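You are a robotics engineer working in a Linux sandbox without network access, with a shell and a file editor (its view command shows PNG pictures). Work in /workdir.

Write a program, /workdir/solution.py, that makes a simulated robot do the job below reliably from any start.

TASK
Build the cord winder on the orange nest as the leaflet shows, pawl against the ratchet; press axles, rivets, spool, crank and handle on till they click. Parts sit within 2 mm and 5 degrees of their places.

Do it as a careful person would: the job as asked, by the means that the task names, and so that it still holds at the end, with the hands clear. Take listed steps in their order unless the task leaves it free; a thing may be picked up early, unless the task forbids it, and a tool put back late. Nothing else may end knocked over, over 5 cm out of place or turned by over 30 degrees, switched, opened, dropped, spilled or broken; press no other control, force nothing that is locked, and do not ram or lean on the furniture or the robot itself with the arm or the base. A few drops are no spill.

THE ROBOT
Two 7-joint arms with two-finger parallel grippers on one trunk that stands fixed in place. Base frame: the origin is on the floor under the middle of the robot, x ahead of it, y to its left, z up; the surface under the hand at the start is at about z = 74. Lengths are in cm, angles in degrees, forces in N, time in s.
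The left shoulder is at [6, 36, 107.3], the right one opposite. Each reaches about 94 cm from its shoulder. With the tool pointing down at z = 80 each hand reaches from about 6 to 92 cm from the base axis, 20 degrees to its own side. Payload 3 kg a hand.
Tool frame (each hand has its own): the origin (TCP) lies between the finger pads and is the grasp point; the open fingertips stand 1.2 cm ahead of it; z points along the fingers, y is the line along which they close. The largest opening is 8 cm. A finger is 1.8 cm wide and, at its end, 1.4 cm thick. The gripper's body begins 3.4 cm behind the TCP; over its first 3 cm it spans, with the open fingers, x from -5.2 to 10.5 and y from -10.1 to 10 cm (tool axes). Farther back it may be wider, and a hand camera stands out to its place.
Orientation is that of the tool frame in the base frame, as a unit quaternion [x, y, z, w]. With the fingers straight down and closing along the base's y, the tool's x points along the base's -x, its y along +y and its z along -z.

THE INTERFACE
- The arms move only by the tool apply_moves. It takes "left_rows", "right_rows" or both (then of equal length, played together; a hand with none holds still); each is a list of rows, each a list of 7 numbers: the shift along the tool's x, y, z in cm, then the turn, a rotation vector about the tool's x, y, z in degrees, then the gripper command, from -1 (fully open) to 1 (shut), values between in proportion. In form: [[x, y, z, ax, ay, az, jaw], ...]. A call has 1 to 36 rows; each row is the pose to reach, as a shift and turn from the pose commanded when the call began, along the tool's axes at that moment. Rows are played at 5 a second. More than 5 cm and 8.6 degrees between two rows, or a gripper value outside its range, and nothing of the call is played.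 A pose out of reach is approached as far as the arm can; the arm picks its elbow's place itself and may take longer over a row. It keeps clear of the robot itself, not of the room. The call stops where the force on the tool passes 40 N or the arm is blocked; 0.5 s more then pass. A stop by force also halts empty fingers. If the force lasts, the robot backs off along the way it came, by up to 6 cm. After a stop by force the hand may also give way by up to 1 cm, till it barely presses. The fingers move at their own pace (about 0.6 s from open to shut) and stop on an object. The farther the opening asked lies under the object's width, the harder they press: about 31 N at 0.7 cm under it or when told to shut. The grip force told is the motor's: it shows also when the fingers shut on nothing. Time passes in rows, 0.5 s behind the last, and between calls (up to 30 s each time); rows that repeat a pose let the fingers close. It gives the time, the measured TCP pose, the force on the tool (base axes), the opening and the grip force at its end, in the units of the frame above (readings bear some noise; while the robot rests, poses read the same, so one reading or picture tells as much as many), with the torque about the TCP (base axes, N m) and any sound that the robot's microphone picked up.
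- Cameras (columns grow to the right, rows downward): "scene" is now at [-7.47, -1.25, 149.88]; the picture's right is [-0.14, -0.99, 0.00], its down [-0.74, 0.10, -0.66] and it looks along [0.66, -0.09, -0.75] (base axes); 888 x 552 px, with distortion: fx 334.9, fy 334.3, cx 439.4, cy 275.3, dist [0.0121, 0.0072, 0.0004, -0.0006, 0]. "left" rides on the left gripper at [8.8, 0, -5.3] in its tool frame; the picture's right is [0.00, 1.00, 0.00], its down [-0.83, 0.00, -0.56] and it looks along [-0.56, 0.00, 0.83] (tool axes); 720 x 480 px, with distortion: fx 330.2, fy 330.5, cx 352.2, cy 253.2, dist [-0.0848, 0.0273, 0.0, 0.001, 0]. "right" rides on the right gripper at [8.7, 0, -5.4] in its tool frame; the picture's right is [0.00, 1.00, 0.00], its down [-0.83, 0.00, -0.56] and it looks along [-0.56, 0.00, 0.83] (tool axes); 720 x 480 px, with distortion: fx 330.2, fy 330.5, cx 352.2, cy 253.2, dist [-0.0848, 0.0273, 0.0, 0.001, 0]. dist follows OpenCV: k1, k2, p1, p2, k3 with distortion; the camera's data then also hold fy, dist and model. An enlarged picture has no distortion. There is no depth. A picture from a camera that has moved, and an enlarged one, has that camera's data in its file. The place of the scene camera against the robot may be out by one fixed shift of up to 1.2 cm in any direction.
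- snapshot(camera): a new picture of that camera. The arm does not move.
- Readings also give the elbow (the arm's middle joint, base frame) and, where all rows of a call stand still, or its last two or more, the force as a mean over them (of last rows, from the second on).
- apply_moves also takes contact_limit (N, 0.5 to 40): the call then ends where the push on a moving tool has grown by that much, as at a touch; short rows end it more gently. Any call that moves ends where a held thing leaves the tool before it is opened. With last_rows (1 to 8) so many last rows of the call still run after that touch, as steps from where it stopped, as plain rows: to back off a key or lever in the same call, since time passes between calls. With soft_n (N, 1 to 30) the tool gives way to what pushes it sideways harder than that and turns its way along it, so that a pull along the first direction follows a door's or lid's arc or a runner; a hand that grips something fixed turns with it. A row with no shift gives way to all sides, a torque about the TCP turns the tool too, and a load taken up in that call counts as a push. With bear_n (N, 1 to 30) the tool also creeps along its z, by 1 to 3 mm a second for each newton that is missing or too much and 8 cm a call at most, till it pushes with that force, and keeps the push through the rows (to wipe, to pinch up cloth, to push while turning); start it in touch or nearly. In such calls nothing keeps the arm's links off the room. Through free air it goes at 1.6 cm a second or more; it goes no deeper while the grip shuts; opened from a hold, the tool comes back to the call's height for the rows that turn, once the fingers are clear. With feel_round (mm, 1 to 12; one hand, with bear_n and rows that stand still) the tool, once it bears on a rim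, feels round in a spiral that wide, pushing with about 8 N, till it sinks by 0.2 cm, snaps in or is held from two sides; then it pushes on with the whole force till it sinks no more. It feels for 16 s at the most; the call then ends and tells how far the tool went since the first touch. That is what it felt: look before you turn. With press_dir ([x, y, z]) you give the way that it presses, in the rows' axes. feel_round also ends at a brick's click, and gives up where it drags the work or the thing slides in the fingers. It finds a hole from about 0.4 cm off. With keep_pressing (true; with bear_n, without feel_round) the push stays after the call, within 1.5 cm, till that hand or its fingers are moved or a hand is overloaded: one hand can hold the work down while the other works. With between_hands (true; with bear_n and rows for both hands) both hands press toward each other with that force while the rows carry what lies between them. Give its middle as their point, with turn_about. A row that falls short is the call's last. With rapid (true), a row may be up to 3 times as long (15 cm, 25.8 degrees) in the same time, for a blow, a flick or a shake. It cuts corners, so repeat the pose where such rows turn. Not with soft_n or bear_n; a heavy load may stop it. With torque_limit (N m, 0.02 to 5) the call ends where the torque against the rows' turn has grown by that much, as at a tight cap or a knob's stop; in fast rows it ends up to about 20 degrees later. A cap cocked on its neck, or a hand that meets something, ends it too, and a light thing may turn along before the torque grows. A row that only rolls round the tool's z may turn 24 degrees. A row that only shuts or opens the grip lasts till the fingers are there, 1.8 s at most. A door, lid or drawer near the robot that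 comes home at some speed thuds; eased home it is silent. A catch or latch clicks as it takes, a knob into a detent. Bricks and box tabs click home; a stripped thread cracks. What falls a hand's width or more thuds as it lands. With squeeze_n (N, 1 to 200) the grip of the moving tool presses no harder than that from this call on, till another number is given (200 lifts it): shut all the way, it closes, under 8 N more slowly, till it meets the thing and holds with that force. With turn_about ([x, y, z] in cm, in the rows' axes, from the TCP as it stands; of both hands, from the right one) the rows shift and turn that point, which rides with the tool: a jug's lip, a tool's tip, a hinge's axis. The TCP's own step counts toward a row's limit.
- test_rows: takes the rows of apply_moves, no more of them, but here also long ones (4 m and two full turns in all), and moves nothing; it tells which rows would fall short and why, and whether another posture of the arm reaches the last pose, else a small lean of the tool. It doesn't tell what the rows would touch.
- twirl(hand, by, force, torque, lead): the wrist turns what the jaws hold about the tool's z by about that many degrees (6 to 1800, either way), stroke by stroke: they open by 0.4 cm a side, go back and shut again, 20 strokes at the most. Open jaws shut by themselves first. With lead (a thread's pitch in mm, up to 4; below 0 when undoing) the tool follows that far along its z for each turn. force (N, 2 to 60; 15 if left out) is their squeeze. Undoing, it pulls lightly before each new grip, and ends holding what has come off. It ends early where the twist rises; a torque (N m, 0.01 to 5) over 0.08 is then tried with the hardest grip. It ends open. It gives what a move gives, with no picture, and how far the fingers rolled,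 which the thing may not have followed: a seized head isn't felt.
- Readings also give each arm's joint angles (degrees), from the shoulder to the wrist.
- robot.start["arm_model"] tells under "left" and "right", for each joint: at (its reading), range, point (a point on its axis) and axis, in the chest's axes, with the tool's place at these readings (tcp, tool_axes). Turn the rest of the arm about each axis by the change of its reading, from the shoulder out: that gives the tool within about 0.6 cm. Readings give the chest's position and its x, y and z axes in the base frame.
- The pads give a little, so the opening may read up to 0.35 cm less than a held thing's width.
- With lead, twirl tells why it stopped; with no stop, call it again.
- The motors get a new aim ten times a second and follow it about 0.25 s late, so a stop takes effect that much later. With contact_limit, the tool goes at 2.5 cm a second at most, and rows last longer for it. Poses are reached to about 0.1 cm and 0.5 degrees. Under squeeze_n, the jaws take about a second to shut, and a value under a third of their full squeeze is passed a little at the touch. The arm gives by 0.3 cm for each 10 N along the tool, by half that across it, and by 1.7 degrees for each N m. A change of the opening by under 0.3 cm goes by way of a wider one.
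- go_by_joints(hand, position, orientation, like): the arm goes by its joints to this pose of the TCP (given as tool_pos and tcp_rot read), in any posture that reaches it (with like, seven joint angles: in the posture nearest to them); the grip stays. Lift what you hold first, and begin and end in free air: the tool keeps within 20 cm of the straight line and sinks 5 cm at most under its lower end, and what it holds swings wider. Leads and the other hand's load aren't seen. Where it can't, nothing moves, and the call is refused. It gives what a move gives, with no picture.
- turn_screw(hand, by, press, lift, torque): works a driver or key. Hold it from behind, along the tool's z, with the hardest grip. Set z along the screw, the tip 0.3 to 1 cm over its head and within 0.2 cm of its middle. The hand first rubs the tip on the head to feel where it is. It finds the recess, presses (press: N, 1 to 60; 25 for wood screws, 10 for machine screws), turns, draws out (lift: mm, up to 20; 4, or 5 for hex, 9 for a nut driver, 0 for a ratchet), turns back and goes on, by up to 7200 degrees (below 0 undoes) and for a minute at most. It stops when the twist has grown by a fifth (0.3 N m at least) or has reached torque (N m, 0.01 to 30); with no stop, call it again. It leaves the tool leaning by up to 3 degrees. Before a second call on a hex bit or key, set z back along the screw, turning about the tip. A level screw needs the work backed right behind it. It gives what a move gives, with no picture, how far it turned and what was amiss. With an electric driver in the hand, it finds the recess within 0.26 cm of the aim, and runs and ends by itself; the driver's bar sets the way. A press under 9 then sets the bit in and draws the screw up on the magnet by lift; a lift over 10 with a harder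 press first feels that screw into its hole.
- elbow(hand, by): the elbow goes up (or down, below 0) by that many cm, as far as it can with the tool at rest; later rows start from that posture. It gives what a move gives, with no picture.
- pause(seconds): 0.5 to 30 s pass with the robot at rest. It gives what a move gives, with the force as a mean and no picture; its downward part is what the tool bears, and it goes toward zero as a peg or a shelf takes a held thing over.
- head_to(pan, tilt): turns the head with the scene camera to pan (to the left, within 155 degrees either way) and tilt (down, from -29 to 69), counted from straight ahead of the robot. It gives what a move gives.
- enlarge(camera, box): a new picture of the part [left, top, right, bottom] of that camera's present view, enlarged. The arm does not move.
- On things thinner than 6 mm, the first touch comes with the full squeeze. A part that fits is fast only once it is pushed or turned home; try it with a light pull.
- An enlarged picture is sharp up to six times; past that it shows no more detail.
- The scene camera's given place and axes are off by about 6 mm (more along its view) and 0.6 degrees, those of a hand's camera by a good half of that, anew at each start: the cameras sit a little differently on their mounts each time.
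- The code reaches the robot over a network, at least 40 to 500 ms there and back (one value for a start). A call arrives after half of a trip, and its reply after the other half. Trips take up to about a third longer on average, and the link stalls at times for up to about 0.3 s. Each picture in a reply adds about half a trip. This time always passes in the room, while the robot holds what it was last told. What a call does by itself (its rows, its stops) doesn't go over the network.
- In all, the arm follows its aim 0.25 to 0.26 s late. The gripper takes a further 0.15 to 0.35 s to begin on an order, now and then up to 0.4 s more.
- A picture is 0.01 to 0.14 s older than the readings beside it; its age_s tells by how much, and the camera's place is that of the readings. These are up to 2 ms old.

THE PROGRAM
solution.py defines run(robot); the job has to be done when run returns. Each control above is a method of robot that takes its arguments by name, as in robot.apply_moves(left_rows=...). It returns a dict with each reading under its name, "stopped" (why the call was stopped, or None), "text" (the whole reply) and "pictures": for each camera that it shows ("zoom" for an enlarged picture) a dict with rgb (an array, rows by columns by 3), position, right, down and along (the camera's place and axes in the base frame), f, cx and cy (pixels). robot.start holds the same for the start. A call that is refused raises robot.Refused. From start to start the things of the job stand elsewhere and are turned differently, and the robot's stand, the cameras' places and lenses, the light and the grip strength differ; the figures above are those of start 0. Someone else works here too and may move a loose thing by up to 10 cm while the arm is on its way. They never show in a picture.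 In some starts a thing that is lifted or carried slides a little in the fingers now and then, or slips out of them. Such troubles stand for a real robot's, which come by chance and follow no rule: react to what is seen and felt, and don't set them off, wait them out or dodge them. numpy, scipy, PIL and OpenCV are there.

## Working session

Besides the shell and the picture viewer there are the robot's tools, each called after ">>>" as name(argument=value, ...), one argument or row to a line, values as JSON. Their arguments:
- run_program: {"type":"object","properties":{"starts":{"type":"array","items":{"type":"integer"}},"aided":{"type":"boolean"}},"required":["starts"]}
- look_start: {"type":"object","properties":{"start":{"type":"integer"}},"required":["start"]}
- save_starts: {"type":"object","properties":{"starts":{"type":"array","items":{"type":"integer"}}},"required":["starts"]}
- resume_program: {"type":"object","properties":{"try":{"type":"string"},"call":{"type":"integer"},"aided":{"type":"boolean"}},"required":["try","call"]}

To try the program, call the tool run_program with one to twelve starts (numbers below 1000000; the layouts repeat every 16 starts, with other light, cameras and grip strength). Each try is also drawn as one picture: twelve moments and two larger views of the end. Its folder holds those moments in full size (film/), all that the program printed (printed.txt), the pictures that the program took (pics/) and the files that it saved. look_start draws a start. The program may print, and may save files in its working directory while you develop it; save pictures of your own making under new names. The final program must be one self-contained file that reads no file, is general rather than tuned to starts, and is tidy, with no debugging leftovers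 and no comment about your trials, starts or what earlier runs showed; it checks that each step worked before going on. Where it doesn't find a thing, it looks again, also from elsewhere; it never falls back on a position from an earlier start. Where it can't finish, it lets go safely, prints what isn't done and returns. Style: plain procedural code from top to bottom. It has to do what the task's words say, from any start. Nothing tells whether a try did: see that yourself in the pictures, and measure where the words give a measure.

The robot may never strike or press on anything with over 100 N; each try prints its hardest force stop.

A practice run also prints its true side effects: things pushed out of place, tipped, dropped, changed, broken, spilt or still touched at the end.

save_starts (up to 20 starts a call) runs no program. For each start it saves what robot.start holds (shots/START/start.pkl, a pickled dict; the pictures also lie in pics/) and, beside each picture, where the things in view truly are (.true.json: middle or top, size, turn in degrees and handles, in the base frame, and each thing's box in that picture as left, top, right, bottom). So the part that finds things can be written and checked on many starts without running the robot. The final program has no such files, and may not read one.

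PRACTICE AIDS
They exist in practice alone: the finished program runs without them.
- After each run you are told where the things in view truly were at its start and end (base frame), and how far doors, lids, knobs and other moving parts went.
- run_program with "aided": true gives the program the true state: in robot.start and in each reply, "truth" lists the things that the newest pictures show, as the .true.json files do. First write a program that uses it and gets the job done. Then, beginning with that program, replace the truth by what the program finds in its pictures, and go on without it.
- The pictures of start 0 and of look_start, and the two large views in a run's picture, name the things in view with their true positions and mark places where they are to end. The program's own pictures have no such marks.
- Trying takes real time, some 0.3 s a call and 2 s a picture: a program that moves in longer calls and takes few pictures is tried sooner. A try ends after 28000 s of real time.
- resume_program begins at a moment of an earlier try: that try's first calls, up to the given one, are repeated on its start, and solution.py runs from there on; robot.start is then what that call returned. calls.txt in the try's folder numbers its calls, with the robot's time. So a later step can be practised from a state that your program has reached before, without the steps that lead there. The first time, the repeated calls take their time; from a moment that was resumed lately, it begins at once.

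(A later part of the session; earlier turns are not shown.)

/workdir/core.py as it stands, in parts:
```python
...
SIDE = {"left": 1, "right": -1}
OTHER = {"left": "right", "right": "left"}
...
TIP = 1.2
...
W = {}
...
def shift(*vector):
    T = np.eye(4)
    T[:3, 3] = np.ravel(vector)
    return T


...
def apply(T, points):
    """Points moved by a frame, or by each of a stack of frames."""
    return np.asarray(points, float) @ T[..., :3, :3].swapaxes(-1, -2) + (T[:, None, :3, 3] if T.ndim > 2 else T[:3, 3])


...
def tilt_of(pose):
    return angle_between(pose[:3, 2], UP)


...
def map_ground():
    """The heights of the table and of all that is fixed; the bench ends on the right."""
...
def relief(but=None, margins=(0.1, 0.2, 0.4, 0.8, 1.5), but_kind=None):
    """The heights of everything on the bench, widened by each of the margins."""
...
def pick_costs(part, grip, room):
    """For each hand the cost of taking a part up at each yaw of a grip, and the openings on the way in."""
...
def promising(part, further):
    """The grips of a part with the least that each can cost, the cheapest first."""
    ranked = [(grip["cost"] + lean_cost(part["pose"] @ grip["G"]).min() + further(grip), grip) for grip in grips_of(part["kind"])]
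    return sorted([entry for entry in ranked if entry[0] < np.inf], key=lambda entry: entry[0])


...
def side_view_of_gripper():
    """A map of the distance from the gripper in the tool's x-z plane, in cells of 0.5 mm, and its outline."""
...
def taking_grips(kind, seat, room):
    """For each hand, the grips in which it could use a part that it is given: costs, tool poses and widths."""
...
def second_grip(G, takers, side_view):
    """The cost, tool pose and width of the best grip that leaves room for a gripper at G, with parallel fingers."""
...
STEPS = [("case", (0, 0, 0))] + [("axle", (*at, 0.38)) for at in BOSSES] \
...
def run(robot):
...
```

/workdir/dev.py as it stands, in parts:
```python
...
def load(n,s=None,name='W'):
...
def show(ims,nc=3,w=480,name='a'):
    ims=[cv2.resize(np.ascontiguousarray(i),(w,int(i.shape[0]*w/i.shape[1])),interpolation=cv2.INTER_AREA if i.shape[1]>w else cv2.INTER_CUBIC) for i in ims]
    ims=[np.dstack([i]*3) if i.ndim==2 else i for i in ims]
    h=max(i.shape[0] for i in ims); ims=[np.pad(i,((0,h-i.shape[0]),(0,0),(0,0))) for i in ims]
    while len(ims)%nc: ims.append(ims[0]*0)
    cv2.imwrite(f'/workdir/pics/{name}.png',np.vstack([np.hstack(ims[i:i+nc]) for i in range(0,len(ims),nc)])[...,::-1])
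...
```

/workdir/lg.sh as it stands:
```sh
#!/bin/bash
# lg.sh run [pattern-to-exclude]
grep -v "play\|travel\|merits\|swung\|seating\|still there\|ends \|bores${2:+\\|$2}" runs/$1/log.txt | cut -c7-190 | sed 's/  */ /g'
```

```bash
cd /workdir && for s in 3 5 7; do echo == $s; ./lg.sh 025_start$s "sink\|press\|RSS\|CASE\|CHECKP\|calib\|MOUNTED" | grep -v '^ *"\|^[~^)]' | cut -c1-140; done
```

```text
== 3
 92 v19] nest [58.9932556 -3.49748485 75.20532788] -89.97803143642464
 170 v35] FOUND case 0.99 spool 0.97 blue 0.95 green 0.90 yellow 0.93 handle 0.96 spacer 0.91 spacer 0.87 cover 0.94 crank 0.92 pawl 0.94 ri
 217 v38] LOCATE green 0.77 [60.87 -1.76 75.18] 0 TRUTH d [0.07 0.04 0.04] tilt 0.0/0 yaw -2.2/25.0
 217 v38] PICK green right cost 1.09 w 4.18 lean 0 tip [0. 0. 0.3]
 250 v40] IN HAND green score 0.78 moved(tool) [ 0.089 -0. -0.012] [0. 0.6 0.2] TRUTH d [ 0.03 -0.08 0.01] tilt 0.6/1 yaw 39.6/67.0
 250 v40] SET DOWN green 0.03 [41.3 -0.2 75.4]
 286 v43] LOCATE spacer 0.92 [56.97 -8.66 75.21] 0 TRUTH d [-0.03 -0.06 0.01] tilt 0.0/0 yaw 5.2/-15.0
 286 v43] PICK spacer right cost 1.66 w 1.2 lean 0 tip [0. 0. 0.15]
 314 v45] IN HAND spacer score 0.83 moved(tool) [-0.003 0. -0.012] [0. 0. 0.] TRUTH d [ 0.02 -0.01 0.05] tilt 0.2/0 yaw 60.2/40.0
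 314 v45] SET DOWN spacer 0.23 [43.4 -6.9 75.3]
 350 v48] LOCATE case 0.96 [75.08 7.06 74.01] 0 TRUTH d [-0.02 -0.04 0.01] tilt 0.0/0 yaw -90.6/-91.0
 350 v48] PICK case left cost 1.19 w 1.0 lean 0 tip [-7. -1.9 1.35]
 389 v51] IN HAND case score 0.92 moved(tool) [ 0.031 0.039 -0.016] [-0. -0. -0.2] TRUTH d [ 0.05 0.05 -0.04] tilt 0.4/0 yaw -134.7/-135.0
 389 v51] SET DOWN case 0.02 [39.6 16.2 76.5]
 434 v54] LOCATE case 0.96 [37.71 9.3 74.01] 0 TRUTH d [0.01 0. 0.01] tilt 0.0/0 yaw -119.7/-120.0
 434 v54] PICK case right cost 1.12 w 5.8 lean 0 tip [-0. 0. 0.25]
 477 v57] IN HAND case score 0.95 moved(tool) [ 0.008 0.018 -0.013] [0. 0. 0.1] TRUTH d [ 0.01 -0.01 0.06] tilt 0.1/0 yaw -65.0/-65.0
 504 v57] LOWER case 0.02 False
 527 v60] SITS case [ 0.01 0.06 -0.03] 0.0 agree 0.83 crisp 0.97 TRUTH d [ 0.06 -0. -0.02] tilt 0.0/0 yaw -90.0/-90.0
 550 v63] LOCATE axle 0.8 [63.71 8.25 74.01] 0 TRUTH d [0.01 0.05 0.01] tilt 0.0/0 yaw 2.9/-113.0
 550 v63] PICK axle left cost 0.46 w 0.6 lean 0 tip [-0. -0. 1.15]
 581 v64] TROUBLE Trouble('a pose is out of reach') 
 594 v64] TROUBLE Trouble('a pose is out of reach') 
 606 v64] TROUBLE Trouble('a pose is out of reach') 
 618 v64] TROUBLE Trouble('a pose is out of reach') 
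 630 v64] TROUBLE Trouble('a pose is out of reach') 
 642 v64] TROUBLE Trouble('a pose is out of reach') 
 654 v64] TROUBLE Trouble('a pose is out of reach') 
 654 v64] Traceback (most recent call last):
stall(*step)
ise Trouble(next((str(trouble) for trouble in troubles[::-1] if trouble), f"the {kind} is lost or does not go in"))
ath>.Trouble: a pose is out of reach

 658 v64] SET DOWN axle 0.03 [47.3 5.4 76.4]
== 5
 96 v19] nest [64.00208371 1.53364776 75.16820767] -90.00235380008527
 175 v35] FOUND case 1.01 spool 0.98 blue 0.97 green 0.92 yellow 0.98 handle 0.99 spacer 0.96 spacer 0.94 cover 0.95 crank 0.92 pawl 0.95 ri
 228 v38] LOCATE spacer 0.94 [64.29 2.04 75.17] 0 TRUTH d [-0.01 0.04 -0.03] tilt 0.0/0 yaw 6.0/-86.0
 228 v38] PICK spacer left cost 1.55 w 1.2 lean 0 tip [ 0. -0. 0.15]
 259 v40] IN HAND spacer score 0.84 moved(tool) [ 0.038 0. -0.017] [0. 0. 0.] TRUTH d [-0.02 0.04 -0.08] tilt 0.2/0 yaw -15.0/-107.0
 259 v40] SET DOWN spacer 0.23 [49.1 2.9 75.3]
 301 v43] LOCATE crank 0.76 [69.98 -3.39 73.99] 0 
 301 v43] PICK crank right cost 2.12 w 2.16 lean 15 tip [0. 0.23 0.63]
 340 v45] IN HAND crank score 0.95 moved(tool) [-0.04 0.016 -0.119] [0.9 4.8 1.9] 
 340 v45] SET DOWN crank 0.27 [43.4 -1.3 75.7]
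 383 v48] LOCATE case 0.95 [80.98 21.7 73.97] 0 TRUTH d [ 0.08 0. -0.03] tilt 0.0/0 yaw -87.3/-87.0
 383 v48] PICK case left cost 1.23 w 1.0 lean 0 tip [-7. -1.9 1.35]
 420 v51] IN HAND case score 0.94 moved(tool) [-0.022 -0.041 0.023] [ 0. -0. 0.3] TRUTH d [-0.03 -0.02 -0.04] tilt 0.5/1 yaw -120.5/-121.0
 420 v51] SET DOWN case 0.03 [43.9 -5.6 76.6]
 467 v54] LOCATE case 0.94 [ 45.8 -12.54 73.97] 0 TRUTH d [ 0. 0.06 -0.03] tilt 0.0/0 yaw -90.0/-90.0
 467 v54] PICK case right cost 1.13 w 5.8 lean 0 tip [-0. 0. 0.25]
 503 v57] IN HAND case score 0.96 moved(tool) [ 0.025 -0.01 0.019] [-0. -0. 0.2] TRUTH d [ 0.03 -0.04 -0.05] tilt 0.3/0 yaw -65.1/-65.0
 543 v57] LOWER case 0.32 False
 569 v60] SITS case [ 0.04 -0.03 -0.04] 0.1 agree 0.79 crisp 0.97 TRUTH d [ 0.07 -0. -0.07] tilt 0.0/0 yaw -89.9/-90.0
 569 v60] LOCATE case 0.87 [63.95 1.49 75.17] 0 TRUTH d [ 0.05 -0.01 -0.03] tilt 0.0/0 yaw -90.0/-90.0
 569 v60] PUSH DOWN case
 608 v63] SITS case [ 0.04 -0.02 -0.05] 0.1 agree 0.80 crisp 0.97 TRUTH d [-0.02 -0.01 -0.08] tilt 0.0/0 yaw -89.9/-90.0
 624 v66] LOCATE axle 0.8 [69.64 0.21 74.6 ] 96 TRUTH d [0.03 0.05 0.02] tilt 96.0/96 yaw 88.5/90.0
 655 v69] LOCATE rivet 0.94 [78.83 2.19 73.97] 0 TRUTH d [ 0.03 -0.01 0.02] tilt 0.0/0 yaw 1.5/14.0
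 655 v69] PICK rivet left cost 1.18 w 1.28 lean 15 tip [ 0.2 -0.12 0.43]
 689 v72] IN HAND rivet score 0.95 moved(tool) [ 0.031 -0. -0.023] [0. 0. 0.] TRUTH d [ 0.02 0. -0.05] tilt 14.9/15 yaw -59.1/-47.0
 689 v72] SET DOWN rivet 0.16 [44. 5.7 75.6]
 725 v75] LOCATE axle 0.79 [69.63 0.22 74.6 ] 96 TRUTH d [0.02 0.05 0.02] tilt 96.0/96 yaw 88.2/90.0
 725 v75] TROUBLE Trouble('the axle cannot be gripped where it lies') 
 755 v78] LOCATE axle 0.79 [69.64 0.23 74.6 ] 96 TRUTH d [0.03 0.06 0.02] tilt 96.0/96 yaw 88.1/90.0
 755 v78] TROUBLE Trouble('the axle cannot be gripped where it lies') 
 786 v81] LOCATE axle 0.8 [69.63 0.21 74.6 ] 96 TRUTH d [0.02 0.04 0.02] tilt 96.0/96 yaw 88.4/90.0
 786 v81] TROUBLE Trouble('the axle cannot be gripped where it lies') 
 817 v84] LOCATE axle 0.8 [69.63 0.21 74.6 ] 96 TRUTH d [0.02 0.05 0.02] tilt 96.0/96 yaw 88.4/90.0
 817 v84] TROUBLE Trouble('the axle cannot be gripped where it lies') 
 847 v87] LOCATE axle 0.8 [69.63 0.24 74.6 ] 96 TRUTH d [0.02 0.08 0.02] tilt 96.0/96 yaw 88.4/90.0
 847 v87] TROUBLE Trouble('the axle cannot be gripped where it lies') 
 878 v90] LOCATE axle 0.8 [69.64 0.21 74.6 ] 96 TRUTH d [0.03 0.04 0.02] tilt 96.0/96 yaw 88.3/90.0
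 878 v90] TROUBLE Trouble('the axle cannot be gripped where it lies') 
 908 v93] LOCATE axle 0.79 [69.64 0.23 74.6 ] 96 TRUTH d [0.03 0.06 0.02] tilt 96.0/96 yaw 88.5/90.0
 908 v93] TROUBLE Trouble('the axle cannot be gripped where it lies') 
 908 v93] Traceback (most recent call last):
stall(*step)
ise Trouble(next((str(trouble) for trouble in troubles[::-1] if trouble), f"the {kind} is lost or does not go in"))
ath>.Trouble: the axle cannot be gripped where it lies

== 7
 76 v19] nest [59.03861547 -8.5142957 75.22390731] -90.00545796919587
 139 v35] FOUND case 1.00 spool 0.96 blue 0.97 green 0.91 yellow 0.97 handle 0.99 spacer 0.92 spacer 0.87 cover 0.89 crank 0.92 pawl 0.93 ri
 184 v38] LOCATE yellow 0.85 [58.78 -6.64 75.22] 0 TRUTH d [-0.02 -0.04 0.07] tilt 0.0/0 yaw -3.1/-3.0
 184 v38] PICK yellow right cost 0.42 w 1.4 lean 0 tip [0. 0. 1.55]
 211 v40] IN HAND yellow score 0.85 moved(tool) [-0.02 0.006 -0.047] [-0.4 -3.6 0. ] TRUTH d [0.01 0.01 0.02] tilt 3.5/0 yaw 15.0/15.0
 211 v40] SET DOWN yellow 0.03 [42.2 -2.6 76.8]
 242 v43] LOCATE green 0.75 [ 59.16 -13.82 75.19] 0 TRUTH d [-0.04 -0.02 0.06] tilt 0.0/0 yaw -0.3/-84.0
 242 v43] PICK green right cost 1.22 w 4.18 lean 0 tip [0. 0. 0.3]
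 268 v45] IN HAND green score 0.8 moved(tool) [-0.05 0. 0.037] [0. 0. 0.1] TRUTH d [-0.02 0.04 -0.02] tilt 0.1/0 yaw 70.1/-13.0
 268 v45] SET DOWN green 0.02 [ 42.8 -10.9 75.5]
 301 v48] LOCATE case 0.93 [76.51 8.67 74.02] 0 TRUTH d [ 0.01 -0.03 0.02] tilt 0.0/0 yaw -87.5/-87.0
 301 v48] PICK case left cost 1.19 w 1.0 lean 0 tip [-7. -1.9 1.35]
 330 v51] IN HAND case score 0.95 moved(tool) [-0.009 0.019 0.037] [-0. 0. 0.3] TRUTH d [ 0.07 -0.03 -0.02] tilt 0.1/0 yaw -120.1/-120.0
 330 v51] SET DOWN case 0.02 [37.5 15.7 76.6]
 364 v54] LOCATE case 0.94 [39.38 8.71 74.02] 0 TRUTH d [-0.02 0.01 0.02] tilt 0.0/0 yaw -90.0/-90.0
 364 v54] PICK case right cost 1.11 w 5.8 lean 0 tip [-0. 0. 0.25]
 398 v57] IN HAND case score 0.97 moved(tool) [ 0.041 -0.015 -0.01 ] [-0. 0. -0.1] TRUTH d [ 0.04 -0.03 -0.01] tilt 0.2/0 yaw -65.4/-65.0
 421 v57] LOWER case 0.01 False
 440 v60] SITS case [-0.06 0.03 -0.05] 0.1 agree 0.84 crisp 0.97 TRUTH d [ 0.07 -0.05 -0.02] tilt 0.0/0 yaw -89.9/-90.0
 460 v63] LOCATE axle 0.76 [59.02 2.31 74.02] 0 TRUTH d [0.02 0.01 0.02] tilt 0.0/0 yaw -4.8/-72.0
 460 v63] PICK axle right cost 0.47 w 0.6 lean 0 tip [0. 0. 1.45]
 490 v66] IN HAND axle score 0.81 moved(tool) [-0.006 0. 0.008] [0. 0. 0.] TRUTH d [-0.01 -0.01 0.04] tilt 0.2/0 yaw 0.0/-67.0
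 512 v66] LOWER axle -0.06 True
 532 v69] SITS axle [-0.07 -0.1 -0.03] 1.8 agree 0.43 crisp 0.78 TRUTH d [ 0.01 -0.06 -0.02] tilt 0.0/0 yaw 1.8/-69.0
 546 v72] LOCATE axle 0.82 [48.13 -6.41 74.02] 0 TRUTH d [ 0.03 -0.01 0.02] tilt 0.0/0 yaw -3.2/24.0
 546 v72] PICK axle right cost 0.43 w 0.6 lean 0 tip [0. 0. 1.15]
 570 v75] IN HAND axle score 0.83 moved(tool) [0.036 0. 0.004] [0. 0. 0.] TRUTH d [-0.01 -0.03 0.02] tilt 0.2/0 yaw 0.1/27.0
 591 v75] LOWER axle 0.04 True
 612 v78] SITS axle [ 0.07 0.02 -0.04] -1.2 agree 0.51 crisp 0.80 TRUTH d [ 0.01 -0.04 -0.04] tilt 0.0/0 yaw -31.3/-3.0
 631 v81] LOCATE axle 0.83 [70.83 10.71 74.66] 96 TRUTH d [ 0.02 0.05 -0.02] tilt 96.0/96 yaw 91.8/90.0
 631 v81] TROUBLE Trouble('the axle cannot be gripped where it lies') 
 658 v84] LOCATE axle 0.82 [70.83 10.7 74.66] 96 TRUTH d [ 0.02 0.03 -0.02] tilt 96.0/96 yaw 91.6/90.0
 658 v84] TROUBLE Trouble('the axle cannot be gripped where it lies') 
 686 v87] LOCATE axle 0.83 [70.81 10.7 74.66] 96 TRUTH d [ 0.01 0.03 -0.02] tilt 96.0/96 yaw 91.6/90.0
 686 v87] TROUBLE Trouble('the axle cannot be gripped where it lies') 
 714 v90] LOCATE axle 0.84 [70.82 10.7 74.66] 96 TRUTH d [ 0.02 0.03 -0.02] tilt 96.0/96 yaw 91.6/90.0
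 714 v90] TROUBLE Trouble('the axle cannot be gripped where it lies') 
 742 v93] LOCATE axle 0.83 [70.83 10.69 74.66] 96 TRUTH d [ 0.02 0.02 -0.02] tilt 96.0/96 yaw 91.7/90.0
 742 v93] TROUBLE Trouble('the axle cannot be gripped where it lies') 
 769 v96] LOCATE axle 0.83 [70.82 10.7 74.66] 96 TRUTH d [ 0.01 0.03 -0.02] tilt 96.0/96 yaw 91.7/90.0
 769 v96] TROUBLE Trouble('the axle cannot be gripped where it lies') 
 797 v99] LOCATE axle 0.83 [70.82 10.69 74.66] 96 TRUTH d [ 0.01 0.02 -0.02] tilt 96.0/96 yaw 91.4/90.0
 797 v99] TROUBLE Trouble('the axle cannot be gripped where it lies') 
 797 v99] Traceback (most recent call last):
stall(*step)
ise Trouble(next((str(trouble) for trouble in troubles[::-1] if trouble), f"the {kind} is lost or does not go in"))
ath>.Trouble: the axle cannot be gripped where it lies
```

```bash
cd /workdir && for s in 8 14; do echo == $s; ./lg.sh 025_start$s "sink\|press\|RSS\|CASE\|CHECKP\|calib\|MOUNTED\|FOUND" | grep -v '^ *"\|^[~^)]' | cut -c1-140; done
```

```text
== 8
 79 v19] nest [64.02076717 -3.48787919 75.22451798] -89.93687400303432
 190 v38] LOCATE blue 0.84 [61.29 -5.53 75.22] 0 TRUTH d [-0.01 -0.03 0.07] tilt 0.0/0 yaw 2.6/-45.0
 190 v38] PICK blue right cost 0.44 w 1.4 lean 0 tip [0. 0. 1.25]
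 216 v40] IN HAND blue score 0.77 moved(tool) [ 0.116 -0. -0.012] [-0. -0. 0.] TRUTH d [-0.01 -0.11 -0. ] tilt 0.2/0 yaw 14.8/-33.0
 216 v40] SET DOWN blue 0.03 [48.2 -5.3 76.5]
 250 v43] LOCATE case 0.97 [81. 6.53 74.02] 0 TRUTH d [0. 0.03 0.02] tilt 0.0/0 yaw -90.0/-90.0
 250 v43] PICK case left cost 1.33 w 1.0 lean 0 tip [-7. -1.9 1.35]
 282 v46] IN HAND case score 0.95 moved(tool) [-0.005 0.049 -0.009] [ 0. 0. -0.4] TRUTH d [ 0. -0.02 0.05] tilt 0.1/0 yaw -119.3/-119.0
 282 v46] SET DOWN case 0.02 [38.8 16.2 76.6]
 316 v49] LOCATE case 0.95 [42.45 9.9 74.02] 0 TRUTH d [0.05 0. 0.02] tilt 0.0/0 yaw -75.4/-75.0
 316 v49] PICK case right cost 1.13 w 5.8 lean 0 tip [-0. 0. 0.25]
 346 v52] IN HAND case score 0.96 moved(tool) [-0.033 -0.026 -0.028] [ 0. -0. -0.1] TRUTH d [-0. 0.06 0.03] tilt 0.0/0 yaw -65.0/-65.0
 371 v52] LOWER case 0.02 False
 393 v55] SITS case [-0.02 -0.01 -0.03] -0.1 agree 0.83 crisp 0.97 TRUTH d [ 0.01 0.03 -0. ] tilt 0.0/0 yaw -90.1/-90.0
 414 v58] LOCATE axle 0.8 [51.55 7.2 74.02] 0 TRUTH d [ 0.05 -0. 0.02] tilt 0.0/0 yaw 4.1/-155.0
 414 v58] PICK axle left cost 0.45 w 0.6 lean 0 tip [ 0. -0. 1.15]
 437 v61] IN HAND axle score 0.78 moved(tool) [0.001 0. 0.007] [0. 0. 0.] TRUTH d [ 0. -0.01 0.06] tilt 0.3/0 yaw -14.9/-174.0
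 463 v61] LOWER axle -0.05 True
 490 v64] SITS axle [-0.15 -0.1 -0.03] -1.0 agree 0.47 crisp 0.80 TRUTH d [ 0.03 -0.02 -0.02] tilt 0.0/0 yaw -15.9/-172.0
 505 v67] LOCATE axle 0.74 [ 64.41 -13.61 74.36] 74 TRUTH d [0.01 0.06 0.04] tilt 73.7/74 yaw -0.8/-134.0
 505 v67] PICK axle right cost 8.02 w 0.6 lean 2 tip [-0. -0.24 1.94]
 544 v70] IN HAND axle score 0.87 moved(tool) [-0.031 -0. -0.019] [0. 0. 0.] TRUTH d [-0.03 -0. 0. ] tilt 74.8/75 yaw -0.5/-136.0
 544 v70] HANDOVER axle inf 0.6
 544 v70] SET DOWN axle 7.17 [43.5 1.2 76. ]
 579 v73] LOCATE axle 0.79 [ 50.54 -12.41 74.02] 0 TRUTH d [ 0.04 -0.01 0.02] tilt 0.0/0 yaw -0.4/-142.0
 579 v73] PICK axle right cost 0.45 w 0.6 lean 0 tip [0. 0. 1.15]
 610 v76] IN HAND axle score 0.81 moved(tool) [ 0.006 -0. 0.02 ] [0. 0. 0.] TRUTH d [-0.04 -0.02 0.01] tilt 0.3/0 yaw 14.9/-128.0
 630 v76] LOWER axle -0.05 True
 652 v79] SITS axle [-0.02 -0.03 -0.05] 3.6 agree 0.55 crisp 0.85 TRUTH d [ 0. 0. -0.05] tilt 0.0/0 yaw 19.5/-129.0
 674 v82] LOCATE axle 0.81 [43. 2.79 74.66] 96 TRUTH d [ 0.06 0.06 -0.02] tilt 96.0/96 yaw 16.6/175.0
 708 v85] LOCATE blue 0.79 [48.12 -5.33 74.02] 0 TRUTH d [0.02 0.07 0.07] tilt 0.0/0 yaw 2.6/-33.0
 708 v85] PICK blue right cost 0.42 w 1.4 lean 0 tip [0. 0. 1.25]
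 734 v88] IN HAND blue score 0.79 moved(tool) [ 0.076 0.046 -0.035] [-1.2 -2. -1.9] TRUTH d [-0.05 -0.13 0.03] tilt 2.4/0 yaw 16.9/-21.0
 734 v88] SET DOWN blue 0.04 [52.1 -5.3 76.5]
 767 v91] LOCATE axle 0.72 [43.01 2.76 74.66] 96 TRUTH d [ 0.08 0.03 -0.02] tilt 96.2/96 yaw 17.3/175.0
 794 v94] LOCATE rivet 0.93 [50.23 1.75 74.02] 0 TRUTH d [0.03 0.05 0.07] tilt 0.0/0 yaw -0.2/-25.0
 794 v94] PICK rivet left cost 0.74 w 1.28 lean 0 tip [-0. -0. 0.45]
 822 v97] IN HAND rivet score 0.95 moved(tool) [-0.085 0. -0.076] [0. 0. 0.] TRUTH d [ 0.03 -0.06 0.07] tilt 0.2/0 yaw -0.0/-23.0
 822 v97] SET DOWN rivet 0.03 [49.7 1.5 75.6]
 854 v100] LOCATE axle 0.8 [42.99 2.77 74.66] 96 TRUTH d [ 0.06 0.05 -0.02] tilt 96.0/96 yaw 16.9/175.0
 880 v103] LOCATE rivet 0.93 [49.69 1.48 74.02] 0 TRUTH d [-0.01 -0.02 0.07] tilt 0.0/0 yaw 0.5/-22.0
 880 v103] PICK rivet left cost 0.74 w 1.28 lean 0 tip [-0. -0. 0.45]
 905 v106] IN HAND rivet score 0.95 moved(tool) [ 0.006 0. -0.143] [0. 0. 0.] TRUTH d [-0.03 0.01 0.02] tilt 0.1/1 yaw 0.3/-22.0
 905 v106] SET DOWN rivet 0.03 [49.7 1.5 75.7]
 937 v109] LOCATE axle 0.81 [42.99 2.78 74.66] 96 TRUTH d [ 0.06 0.06 -0.02] tilt 96.0/96 yaw 16.9/175.0
 964 v112] LOCATE rivet 0.93 [49.85 1.52 74.02] 0 TRUTH d [0.05 0.02 0.07] tilt 0.0/0 yaw -0.1/-22.0
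 964 v112] PICK rivet left cost 0.74 w 1.28 lean 0 tip [-0. -0. 0.45]
 986 v115] IN HAND rivet score 0.95 moved(tool) [ 0.005 0. -0.098] [0. 0. 0.] TRUTH d [-0.03 0.02 0.08] tilt 0.3/0 yaw 0.1/-21.0
 986 v115] SET DOWN rivet 0.03 [49.7 1.5 75.6]
 1018 v118] LOCATE axle 0.8 [42.99 2.78 74.66] 96 TRUTH d [ 0.05 0.06 -0.02] tilt 96.2/96 yaw 16.9/175.0
 1043 v121] LOCATE rivet 0.94 [49.74 1.52 74.02] 0 TRUTH d [0.04 0.02 0.07] tilt 0.0/0 yaw 0.1/-21.0
 1043 v121] PICK rivet left cost 0.74 w 1.28 lean 0 tip [-0. -0. 0.45]
 1067 v124] IN HAND rivet score 0.95 moved(tool) [-0.059 -0. -0.088] [0. 0. 0.] TRUTH d [-0.01 0.02 0.04] tilt 0.0/1 yaw 0.1/-16.0
 1067 v124] SET DOWN rivet 0.03 [49.7 1.5 75.6]
 1097 v127] LOCATE axle 0.81 [43. 2.78 74.66] 96 TRUTH d [ 0.07 0.05 -0.02] tilt 96.0/96 yaw 16.7/175.0
 1123 v130] LOCATE rivet 0.94 [49.69 1.53 74.02] 0 TRUTH d [-0.01 0.03 0.07] tilt 0.0/0 yaw 0.3/-16.0
 1123 v130] PICK rivet left cost 0.74 w 1.28 lean 0 tip [-0. -0. 0.45]
 1146 v133] IN HAND rivet score 0.95 moved(tool) [ 0.026 0. -0.082] [0. 0. 0.] TRUTH d [ 0.04 -0.03 0.05] tilt 0.0/1 yaw 0.3/-16.0
 1146 v133] SET DOWN rivet 0.03 [49.7 1.5 75.6]
 1179 v136] LOCATE axle 0.75 [43.03 2.79 74.66] 96 TRUTH d [ 0.09 0.06 -0.02] tilt 96.0/96 yaw 16.4/175.0
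 1204 v139] LOCATE rivet 0.94 [49.65 1.45 74.02] 0 TRUTH d [ 0.05 -0.05 0.07] tilt 0.0/0 yaw 4.2/-16.0
 1204 v139] PICK rivet left cost 0.74 w 1.28 lean 0 tip [-0. -0. 0.45]
 1230 v142] IN HAND rivet score 0.87 moved(tool) [ 0.009 -0. -0.046] [0. 0. 0.] TRUTH d [ 0.04 -0.06 0.02] tilt 0.3/2 yaw 0.3/-20.0
 1230 v142] SET DOWN rivet 0.03 [49.7 1.5 75.6]
 1263 v145] LOCATE axle 0.75 [43.03 2.79 74.66] 96 TRUTH d [ 0.09 0.07 -0.02] tilt 96.0/96 yaw 16.3/175.0
 1288 v148] LOCATE rivet 0.94 [49.64 1.46 74.02] 0 TRUTH d [ 0.04 -0.04 0.07] tilt 0.0/0 yaw -0.3/-5.0
 1288 v148] PICK rivet left cost 0.74 w 1.28 lean 0 tip [-0. -0. 0.45]
 1314 v151] IN HAND rivet score 0.95 moved(tool) [-0. 0. -0.077] [0. 0. 0.] TRUTH d [ 0.03 -0.04 0.08] tilt 0.0/1 yaw -0.3/-5.0
 1314 v151] SET DOWN rivet 0.03 [49.7 1.5 75.6]
 1345 v154] LOCATE axle 0.8 [43.01 2.76 74.66] 96 TRUTH d [ 0.08 0.04 -0.02] tilt 96.0/96 yaw 16.7/175.0
 1370 v157] LOCATE rivet 0.94 [49.74 1.45 74.02] 0 TRUTH d [ 0.04 -0.05 0.07] tilt 0.0/0 yaw -0.0/-5.0
 1370 v157] PICK rivet left cost 0.74 w 1.28 lean 0 tip [-0. -0. 0.45]
 1394 v160] IN HAND rivet score 0.95 moved(tool) [ 0.038 0. -0.109] [0. 0. 0.] TRUTH d [ 0.01 -0.05 0.08] tilt 0.0/0 yaw -0.0/-9.0
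 1394 v160] SET DOWN rivet 0.03 [49.7 1.4 75.5]
 1428 v163] LOCATE axle 0.8 [43. 2.78 74.66] 96 TRUTH d [ 0.07 0.05 -0.02] tilt 96.0/96 yaw 16.9/175.0
 1454 v166] LOCATE rivet 0.9 [49.72 1.45 74.02] 0 TRUTH d [0.02 0.05 0.07] tilt 0.0/0 yaw 0.0/-9.0
 1454 v166] PICK rivet left cost 0.74 w 1.28 lean 0 tip [-0. -0. 0.45]
 1478 v169] IN HAND rivet score 0.95 moved(tool) [-0.019 -0. -0.076] [0. 0. 0.] TRUTH d [ 0.04 -0.03 -0.01] tilt 0.0/0 yaw 0.0/-10.0
 1478 v169] SET DOWN rivet 0.03 [49.7 1.5 75.6]
 1509 v172] LOCATE axle 0.72 [43.01 2.76 74.66] 96 TRUTH d [ 0.07 0.04 -0.02] tilt 96.2/96 yaw 17.2/175.0
 1539 v175] LOCATE rivet 0.94 [49.64 1.4 74.02] 0 TRUTH d [0.04 0. 0.07] tilt 0.0/0 yaw -0.5/-10.0
 1539 v175] PICK rivet left cost 0.74 w 1.28 lean 0 tip [-0. -0. 0.45]
 1564 v178] IN HAND rivet score 0.95 moved(tool) [-0.003 -0. -0.027] [0. 0. 0.] TRUTH d [-0. 0. -0.03] tilt 0.3/1 yaw -0.1/-10.0
 1564 v178] SET DOWN rivet 0.03 [49.7 1.4 75.7]
 1597 v181] LOCATE axle 0.75 [42.99 2.76 74.66] 96 TRUTH d [ 0.06 0.04 -0.02] tilt 96.0/96 yaw 16.7/175.0
 1624 v184] LOCATE rivet 0.93 [49.74 1.46 74.02] 0 TRUTH d [ 0.04 -0.04 0.07] tilt 0.0/0 yaw 8.8/-10.0
 1624 v184] PICK rivet left cost 0.74 w 1.28 lean 0 tip [-0. -0. 0.45]
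 1651 v187] IN HAND rivet score 0.95 moved(tool) [-0.055 -0. -0.079] [0. 0. 0.] TRUTH d [-0.01 0.03 0.08] tilt 0.2/1 yaw 0.2/-18.0
 1651 v187] SET DOWN rivet 0.03 [49.7 1.6 75.5]
 1681 v190] LOCATE axle 0.81 [42.98 2.79 74.66] 96 TRUTH d [ 0.06 0.07 -0.02] tilt 96.0/96 yaw 17.0/175.0
 1714 v193] LOCATE rivet 0.94 [49.74 1.51 74.02] 0 TRUTH d [0.04 0.01 0.07] tilt 0.0/0 yaw 0.6/-3.0
 1714 v193] PICK rivet left cost 0.74 w 1.28 lean 0 tip [-0. -0. 0.45]
 1740 v196] IN HAND rivet score 0.95 moved(tool) [-0.02 -0. -0.084] [0. 0. 0.] TRUTH d [-0. -0.03 -0. ] tilt 0.1/0 yaw -0.2/-5.0
 1740 v196] SET DOWN rivet 0.03 [49.7 1.5 75.7]
 1773 v199] LOCATE axle 0.79 [43.02 2.78 74.66] 96 TRUTH d [ 0.08 0.05 -0.02] tilt 96.0/96 yaw 16.4/175.0
 1805 v202] LOCATE rivet 0.94 [49.69 1.49 74.02] 0 TRUTH d [-0.01 -0.01 0.07] tilt 0.0/0 yaw -0.6/-5.0
 1805 v202] PICK rivet left cost 0.74 w 1.28 lean 0 tip [-0. -0. 0.45]
 1831 v205] IN HAND rivet score 0.95 moved(tool) [-0.015 -0. -0.058] [0. 0. 0.] TRUTH d [-0.02 -0.04 0.07] tilt 0.2/0 yaw -0.3/-8.0
 1831 v205] SET DOWN rivet 0.03 [49.7 1.5 75.6]
 1864 v208] LOCATE axle 0.81 [43. 2.77 74.66] 96 TRUTH d [ 0.07 0.05 -0.02] tilt 96.0/96 yaw 16.7/175.0
 1891 v211] LOCATE rivet 0.89 [49.76 1.56 74.02] 0 TRUTH d [0.06 0.06 0.07] tilt 0.0/0 yaw -0.0/-8.0
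 1891 v211] PICK rivet left cost 0.74 w 1.28 lean 0 tip [-0. -0. 0.45]
 1916 v214] IN HAND rivet score 0.92 moved(tool) [ 0.039 0. -0.035] [0. 0. 0.] TRUTH d [-0.01 -0.03 0.02] tilt 0.0/2 yaw -0.0/-11.0
 1916 v214] SET DOWN rivet 0.03 [49.7 1.4 75.6]
 1946 v217] LOCATE axle 0.72 [43. 2.77 74.66] 96 TRUTH d [ 0.07 0.05 -0.02] tilt 96.2/96 yaw 17.3/175.0
 1979 v220] LOCATE rivet 0.93 [49.76 1.46 74.02] 0 TRUTH d [ 0.06 -0.04 0.07] tilt 0.0/0 yaw 0.4/-11.0
 1979 v220] PICK rivet left cost 0.74 w 1.28 lean 0 tip [-0. -0. 0.45]
 2004 v223] IN HAND rivet score 0.95 moved(tool) [-0.017 0. -0.042] [0. 0. 0.] TRUTH d [ 0. -0.01 0.03] tilt 0.0/1 yaw 0.4/-12.0
 2004 v223] SET DOWN rivet 0.03 [49.7 1.6 75.6]
 2039 v226] LOCATE axle 0.77 [43.01 2.77 74.66] 96 TRUTH d [ 0.08 0.04 -0.02] tilt 96.0/96 yaw 16.7/175.0
 2067 v229] LOCATE rivet 0.91 [49.69 1.5 74.02] 0 TRUTH d [-0.01 0. 0.07] tilt 0.0/0 yaw -0.0/2.0
 2067 v229] PICK rivet left cost 0.74 w 1.28 lean 0 tip [-0. -0. 0.45]
 2093 v232] IN HAND rivet score 0.95 moved(tool) [ 0.091 -0. -0.094] [0. 0. 0.] TRUTH d [ 0.04 -0.04 0.06] tilt 0.0/0 yaw -0.0/4.0
 2093 v232] SET DOWN rivet 0.03 [49.7 1.4 75.6]
 2125 v235] LOCATE axle 0.8 [43.01 2.77 74.66] 96 TRUTH d [ 0.07 0.04 -0.02] tilt 96.0/96 yaw 16.5/175.0
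 2151 v238] LOCATE rivet 0.93 [49.82 1.6 74.02] 0 TRUTH d [ 0.02 -0. 0.07] tilt 0.0/0 yaw 0.2/4.0
 2151 v238] PICK rivet left cost 0.74 w 1.28 lean 0 tip [-0. -0. 0.45]
 2176 v241] IN HAND rivet score 0.95 moved(tool) [-0.024 -0. -0.127] [0. 0. 0.] TRUTH d [ 0.02 -0.02 0.01] tilt 0.0/0 yaw 0.1/6.0
 2176 v241] SET DOWN rivet 0.03 [49.7 1.5 75.6]
 2208 v244] LOCATE axle 0.79 [43.01 2.76 74.66] 96 TRUTH d [ 0.07 0.04 -0.02] tilt 96.0/96 yaw 16.3/175.0
 2236 v247] LOCATE rivet 0.93 [49.76 1.46 74.02] 0 TRUTH d [ 0.06 -0.04 0.07] tilt 0.0/0 yaw 0.3/22.0
 2236 v247] PICK rivet left cost 0.74 w 1.28 lean 0 tip [-0. -0. 0.45]
 2261 v250] IN HAND rivet score 0.95 moved(tool) [ 0.04 -0. -0.029] [0. 0. 0.] TRUTH d [0.02 0.04 0. ] tilt 0.2/1 yaw -0.1/20.0
 2261 v250] SET DOWN rivet 0.03 [49.7 1.5 75.8]
 2293 v253] LOCATE axle 0.81 [42.99 2.78 74.66] 96 TRUTH d [ 0.06 0.05 -0.02] tilt 96.0/96 yaw 16.9/175.0
 2318 v256] LOCATE rivet 0.94 [49.65 1.46 74.02] 0 TRUTH d [ 0.05 -0.04 0.07] tilt 0.0/0 yaw -0.4/20.0
 2318 v256] PICK rivet left cost 0.74 w 1.28 lean 0 tip [-0. -0. 0.45]
 2343 v259] IN HAND rivet score 0.95 moved(tool) [ 0.031 -0. -0.092] [0. 0. 0.] TRUTH d [-0.02 -0.01 0.03] tilt 0.2/1 yaw 0.2/20.0
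 2343 v259] SET DOWN rivet 0.03 [49.7 1.4 75.6]
 2375 v262] LOCATE axle 0.8 [42.99 2.77 74.66] 96 TRUTH d [ 0.07 0.05 -0.02] tilt 96.0/96 yaw 17.0/175.0
 2407 v265] LOCATE rivet 0.94 [49.86 1.48 74.02] 0 TRUTH d [ 0.06 -0.02 0.07] tilt 0.0/0 yaw 0.0/20.0
 2407 v265] PICK rivet left cost 0.74 w 1.28 lean 0 tip [-0. -0. 0.45]
 2433 v268] IN HAND rivet score 0.95 moved(tool) [0.024 0. 0.004] [0. 0. 0.] TRUTH d [-0.05 -0.02 -0.02] tilt 0.2/2 yaw 0.0/19.0
 2433 v268] SET DOWN rivet 0.03 [49.7 1.5 75.8]
 2466 v271] LOCATE axle 0.81 [43. 2.78 74.66] 96 TRUTH d [ 0.07 0.06 -0.02] tilt 96.2/96 yaw 17.3/175.0
 2493 v274] LOCATE rivet 0.94 [49.75 1.34 74.02] 0 TRUTH d [0.05 0.04 0.07] tilt 0.0/0 yaw -0.2/19.0
 2493 v274] PICK rivet left cost 0.74 w 1.28 lean 0 tip [-0. -0. 0.45]
 2515 v277] IN HAND rivet score 0.95 moved(tool) [ 0.047 -0. -0.085] [0. 0. 0.] TRUTH d [-0.03 0.01 0.04] tilt 0.4/1 yaw 0.2/18.0
 2515 v277] SET DOWN rivet 0.03 [49.7 1.4 75.6]
 2547 v280] LOCATE axle 0.75 [42.99 2.77 74.66] 96 TRUTH d [ 0.06 0.05 -0.02] tilt 96.2/96 yaw 17.4/175.0
 2574 v283] LOCATE rivet 0.94 [49.7 1.55 74.02] 0 TRUTH d [-0. 0.05 0.07] tilt 0.0/0 yaw 1.9/18.0
 2574 v283] PICK rivet left cost 0.74 w 1.28 lean 0 tip [-0. -0. 0.45]
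 2590 v284] Traceback (most recent call last):
stall(*step)
ise Trouble(next((str(trouble) for trouble in troubles[::-1] if trouble), f"the {kind} is lost or does not go in"))
ath>.Trouble: the axle is lost or does not go in

 2594 v284] SET DOWN rivet 0.03 [49.7 1.6 75.7]
== 14
 103 v19] nest [59.03154158 1.50092432 75.20908138] -90.00127746905947
 242 v38] LOCATE blue 0.85 [58.25 4.43 75.21] 0 TRUTH d [0.05 0.03 0.06] tilt 0.0/0 yaw 7.3/139.0
 242 v38] PICK blue left cost 0.43 w 1.4 lean 0 tip [-0. -0. 1.25]
 278 v40] IN HAND blue score 0.77 moved(tool) [ 0.147 -0.041 -0.02 ] [ 0.8 -0.7 -0.1] TRUTH d [-0.06 0.11 0.01] tilt 0.7/0 yaw 0.2/132.0
 278 v40] SET DOWN blue 0.03 [40.7 -3.8 76.5]
 323 v43] LOCATE handle 0.77 [60.44 -1.98 75.21] 0 
 323 v43] PICK handle right cost 0.44 w 1.8 lean 0 tip [0. 0. 0.25]
 355 v45] IN HAND handle score 0.82 moved(tool) [-0.018 0. -0.038] [0. 0. 0.] 
 355 v45] SET DOWN handle 0.03 [45.8 3.3 75.4]
 399 v48] LOCATE case 0.94 [77.07 10.65 74.01] 0 TRUTH d [-0.03 0.05 0.01] tilt 0.0/0 yaw -90.0/-90.0
 399 v48] PICK case left cost 1.2 w 1.0 lean 0 tip [-7. -1.9 1.35]
 440 v51] IN HAND case score 0.95 moved(tool) [-0.028 0.034 0.002] [ 0. 0. -0.3] TRUTH d [-0.01 0.04 0.01] tilt 0.0/0 yaw -134.8/-135.0
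 440 v51] SET DOWN case 0.02 [39.4 21.1 76.6]
 487 v54] LOCATE case 0.93 [41.33 14.11 74.01] 0 TRUTH d [0.03 0.01 0.01] tilt 0.0/0 yaw -90.2/-90.0
 487 v54] PICK case left cost 1.11 w 5.8 lean 0 tip [0. 0. 0.25]
 524 v57] IN HAND case score 0.96 moved(tool) [-0.07 0.019 -0.035] [ 0. -0. -0.] TRUTH d [0.01 0.02 0.05] tilt 0.3/0 yaw -115.1/-115.0
 556 v57] LOWER case 0.02 False
 579 v60] SITS case [ 0.02 -0.04 -0.05] -0.1 agree 0.81 crisp 0.97 TRUTH d [-0. -0.02 -0.04] tilt 0.0/0 yaw -90.1/-90.0
 595 v63] LOCATE axle 0.87 [66.32 12.49 74.01] 0 TRUTH d [ 0.02 -0.01 0.01] tilt 0.0/0 yaw 6.3/-45.0
 595 v63] PICK axle left cost 0.46 w 0.6 lean 0 tip [-0. -0. 1.35]
 630 v66] IN HAND axle score 0.9 moved(tool) [ 0.016 -0. 0.006] [0. 0. 0.] TRUTH d [ 0.01 0. -0.01] tilt 0.1/0 yaw 29.7/-20.0
 658 v66] LOWER axle -0.06 True
 681 v69] SITS axle [ 0.07 -0.03 -0. ] -2.0 agree 0.50 crisp 0.80 TRUTH d [-0.02 -0.01 -0.02] tilt 0.0/1 yaw 27.7/-19.0
 698 v72] LOCATE axle 0.81 [39.63 3.91 74.01] 0 TRUTH d [0.03 0.01 0.01] tilt 0.0/0 yaw 0.7/-154.0
 698 v72] PICK axle left cost 0.43 w 0.6 lean 0 tip [-0. -0. 1.15]
 727 v75] IN HAND axle score 0.87 moved(tool) [-0.006 0. 0.012] [0. 0. 0.] TRUTH d [ 0.05 -0.02 -0. ] tilt 0.0/0 yaw 0.3/-155.0
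 758 v75] LOWER axle -0.04 True
 781 v78] SITS axle [-0.11 -0.03 -0.02] 1.0 agree 0.58 crisp 0.83 TRUTH d [-0.01 -0.02 -0.03] tilt 0.0/1 yaw 15.7/-141.0
 798 v81] LOCATE axle 0.86 [70.69 21.81 74.64] 96 TRUTH d [-0.02 -0.02 0.06] tilt 96.0/96 yaw 89.8/69.0
 828 v84] LOCATE green 0.71 [63.79 19.45 75.18] 0 TRUTH d [-0.01 0.05 0.04] tilt 0.0/0 yaw 1.4/-151.0
 828 v84] PICK green left cost 1.08 w 4.18 lean 0 tip [0. 0. 0.3]
 860 v87] IN HAND green score 0.79 moved(tool) [ 0.057 0. -0.001] [ 0. -0. 0.5] TRUTH d [0.07 0.04 0.01] tilt 0.2/0 yaw -115.2/93.0
 860 v87] SET DOWN green 0.02 [38.9 4.7 75.4]
 902 v90] LOCATE axle 0.84 [70.7 21.79 74.64] 96 TRUTH d [-0.01 -0.03 0.06] tilt 96.0/96 yaw 89.7/69.0
 902 v90] TROUBLE Trouble('the axle cannot be gripped where it lies') 
 933 v93] LOCATE axle 0.86 [70.7 21.79 74.64] 96 TRUTH d [-0.01 -0.02 0.06] tilt 96.0/96 yaw 90.2/69.0
 933 v93] TROUBLE Trouble('the axle cannot be gripped where it lies') 
 964 v96] LOCATE axle 0.85 [70.69 21.81 74.64] 96 TRUTH d [-0.02 -0.01 0.06] tilt 96.0/96 yaw 89.7/69.0
 964 v96] TROUBLE Trouble('the axle cannot be gripped where it lies') 
 996 v99] LOCATE axle 0.85 [70.7 21.79 74.64] 96 TRUTH d [-0.01 -0.02 0.06] tilt 96.0/96 yaw 90.1/69.0
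 996 v99] TROUBLE Trouble('the axle cannot be gripped where it lies') 
 1028 v102] LOCATE axle 0.85 [70.68 21.79 74.64] 96 TRUTH d [-0.03 -0.03 0.06] tilt 96.0/96 yaw 90.0/69.0
 1028 v102] TROUBLE Trouble('the axle cannot be gripped where it lies') 
 1062 v105] LOCATE axle 0.86 [70.69 21.8 74.64] 96 TRUTH d [-0.02 -0.01 0.06] tilt 96.0/96 yaw 90.2/69.0
 1062 v105] TROUBLE Trouble('the axle cannot be gripped where it lies') 
 1093 v108] LOCATE axle 0.85 [70.69 21.79 74.64] 96 TRUTH d [-0.02 -0.02 0.06] tilt 96.0/96 yaw 90.2/69.0
 1093 v108] TROUBLE Trouble('the axle cannot be gripped where it lies') 
 1093 v108] Traceback (most recent call last):
stall(*step)
ise Trouble(next((str(trouble) for trouble in troubles[::-1] if trouble), f"the {kind} is lost or does not go in"))
ath>.Trouble: the axle cannot be gripped where it lies
```

```bash
cd /workdir
cat >> dev.py <<'E'
def ckpt(run,name):
    W.clear(); W.update(pickle.load(open(f'/workdir/runs/{run}/{name}.pkl','rb'))); map_ground()
def rstate(run,name):
    n,s=run.split('_start'); f=sorted(glob.glob(f'/workdir/runs/{run}/{name}*.pkl'))[0]
    V=load(n,s); w,i,a,b,pose=pickle.load(open(f,'rb')); W.clear(); W.update(w); map_ground()
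    return W['parts'][i],V[a:b],pose
E
cat > t.py <<'E'
from dev import *
ckpt('025_start8','crash')
part=[p for p in W['parts'] if p['kind']=='axle' and 'seat' not in p and tilt_of(p['pose'])>60][0]
seat=W['case']@shift(STEPS[3][1]); room=relief(part)
takers=taking_grips('axle',seat,room); sv=side_view_of_gripper()
for h in SIDE:
    c,G,w=takers[h]; print(h,len(c),c.min(), np.unique(np.round(np.c_[G[:,2,3],G[:,2,2],w,c],2),axis=0)[::7][:40])
n=0
for least,grip in promising(part,lambda g:0):
    picks,op=pick_costs(part,grip,room)
    for h,c in picks.items():
        k=c.argmin()
        if c[k]<9 and h=='right':
            G=grip['G'][k]; s=second_grip(G,takers[OTHER[h]],sv)
            print(h,round(c[k],2),grip['width'],np.round(apply(G,[0,0,TIP]),2),np.round(G[:3,2],2),s[0]); n+=1
    if n>40: break
E
timeout 300 python3 t.py
```

```text
left 2880 0.4479373480115 [[ 2.25 -1.    0.6   0.45]
 [ 2.35 -1.    0.6   0.45]
 [ 2.46 -0.87  0.6   1.65]
 [ 2.55 -1.    0.6   0.46]
 [ 2.66 -0.87  0.6   1.68]
 [ 2.75 -1.    0.6   0.46]
 [ 2.86 -0.87  0.6   1.7 ]
 [ 3.02 -0.87  0.6   1.63]
 [ 3.09 -0.97  0.6   0.81]
 [ 3.22 -0.87  0.6   1.75]
 [ 3.29 -0.97  0.6   0.91]
 [ 3.42 -0.87  0.6   1.91]
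 [ 3.49 -0.97  0.6   1.05]
 [ 3.65 -0.87  0.6   1.96]
 [ 3.72 -0.97  0.6   1.34]
 [ 3.86 -0.87  0.6   2.12]
 [ 3.95 -1.    0.6   1.63]]
right 2880 0.41366331510594423 [[ 2.25 -1.    0.6   0.42]
 [ 2.42 -0.87  0.6   1.3 ]
 [ 2.49 -0.97  0.6   0.62]
 [ 2.62 -0.87  0.6   1.43]
 [ 2.69 -0.97  0.6   0.66]
 [ 2.82 -0.87  0.6   1.44]
 [ 2.89 -0.97  0.6   0.69]
 [ 3.05 -0.87  0.6   1.39]
 [ 3.12 -0.97  0.6   0.76]
 [ 3.25 -0.87  0.6   1.59]
 [ 3.32 -0.97  0.6   0.89]
 [ 3.46 -0.87  0.6   1.61]
 [ 3.55 -1.    0.6   0.8 ]
 [ 3.66 -0.87  0.6   1.82]
 [ 3.82 -0.87  0.6   2.49]
 [ 3.89 -0.97  0.6   1.63]]
```

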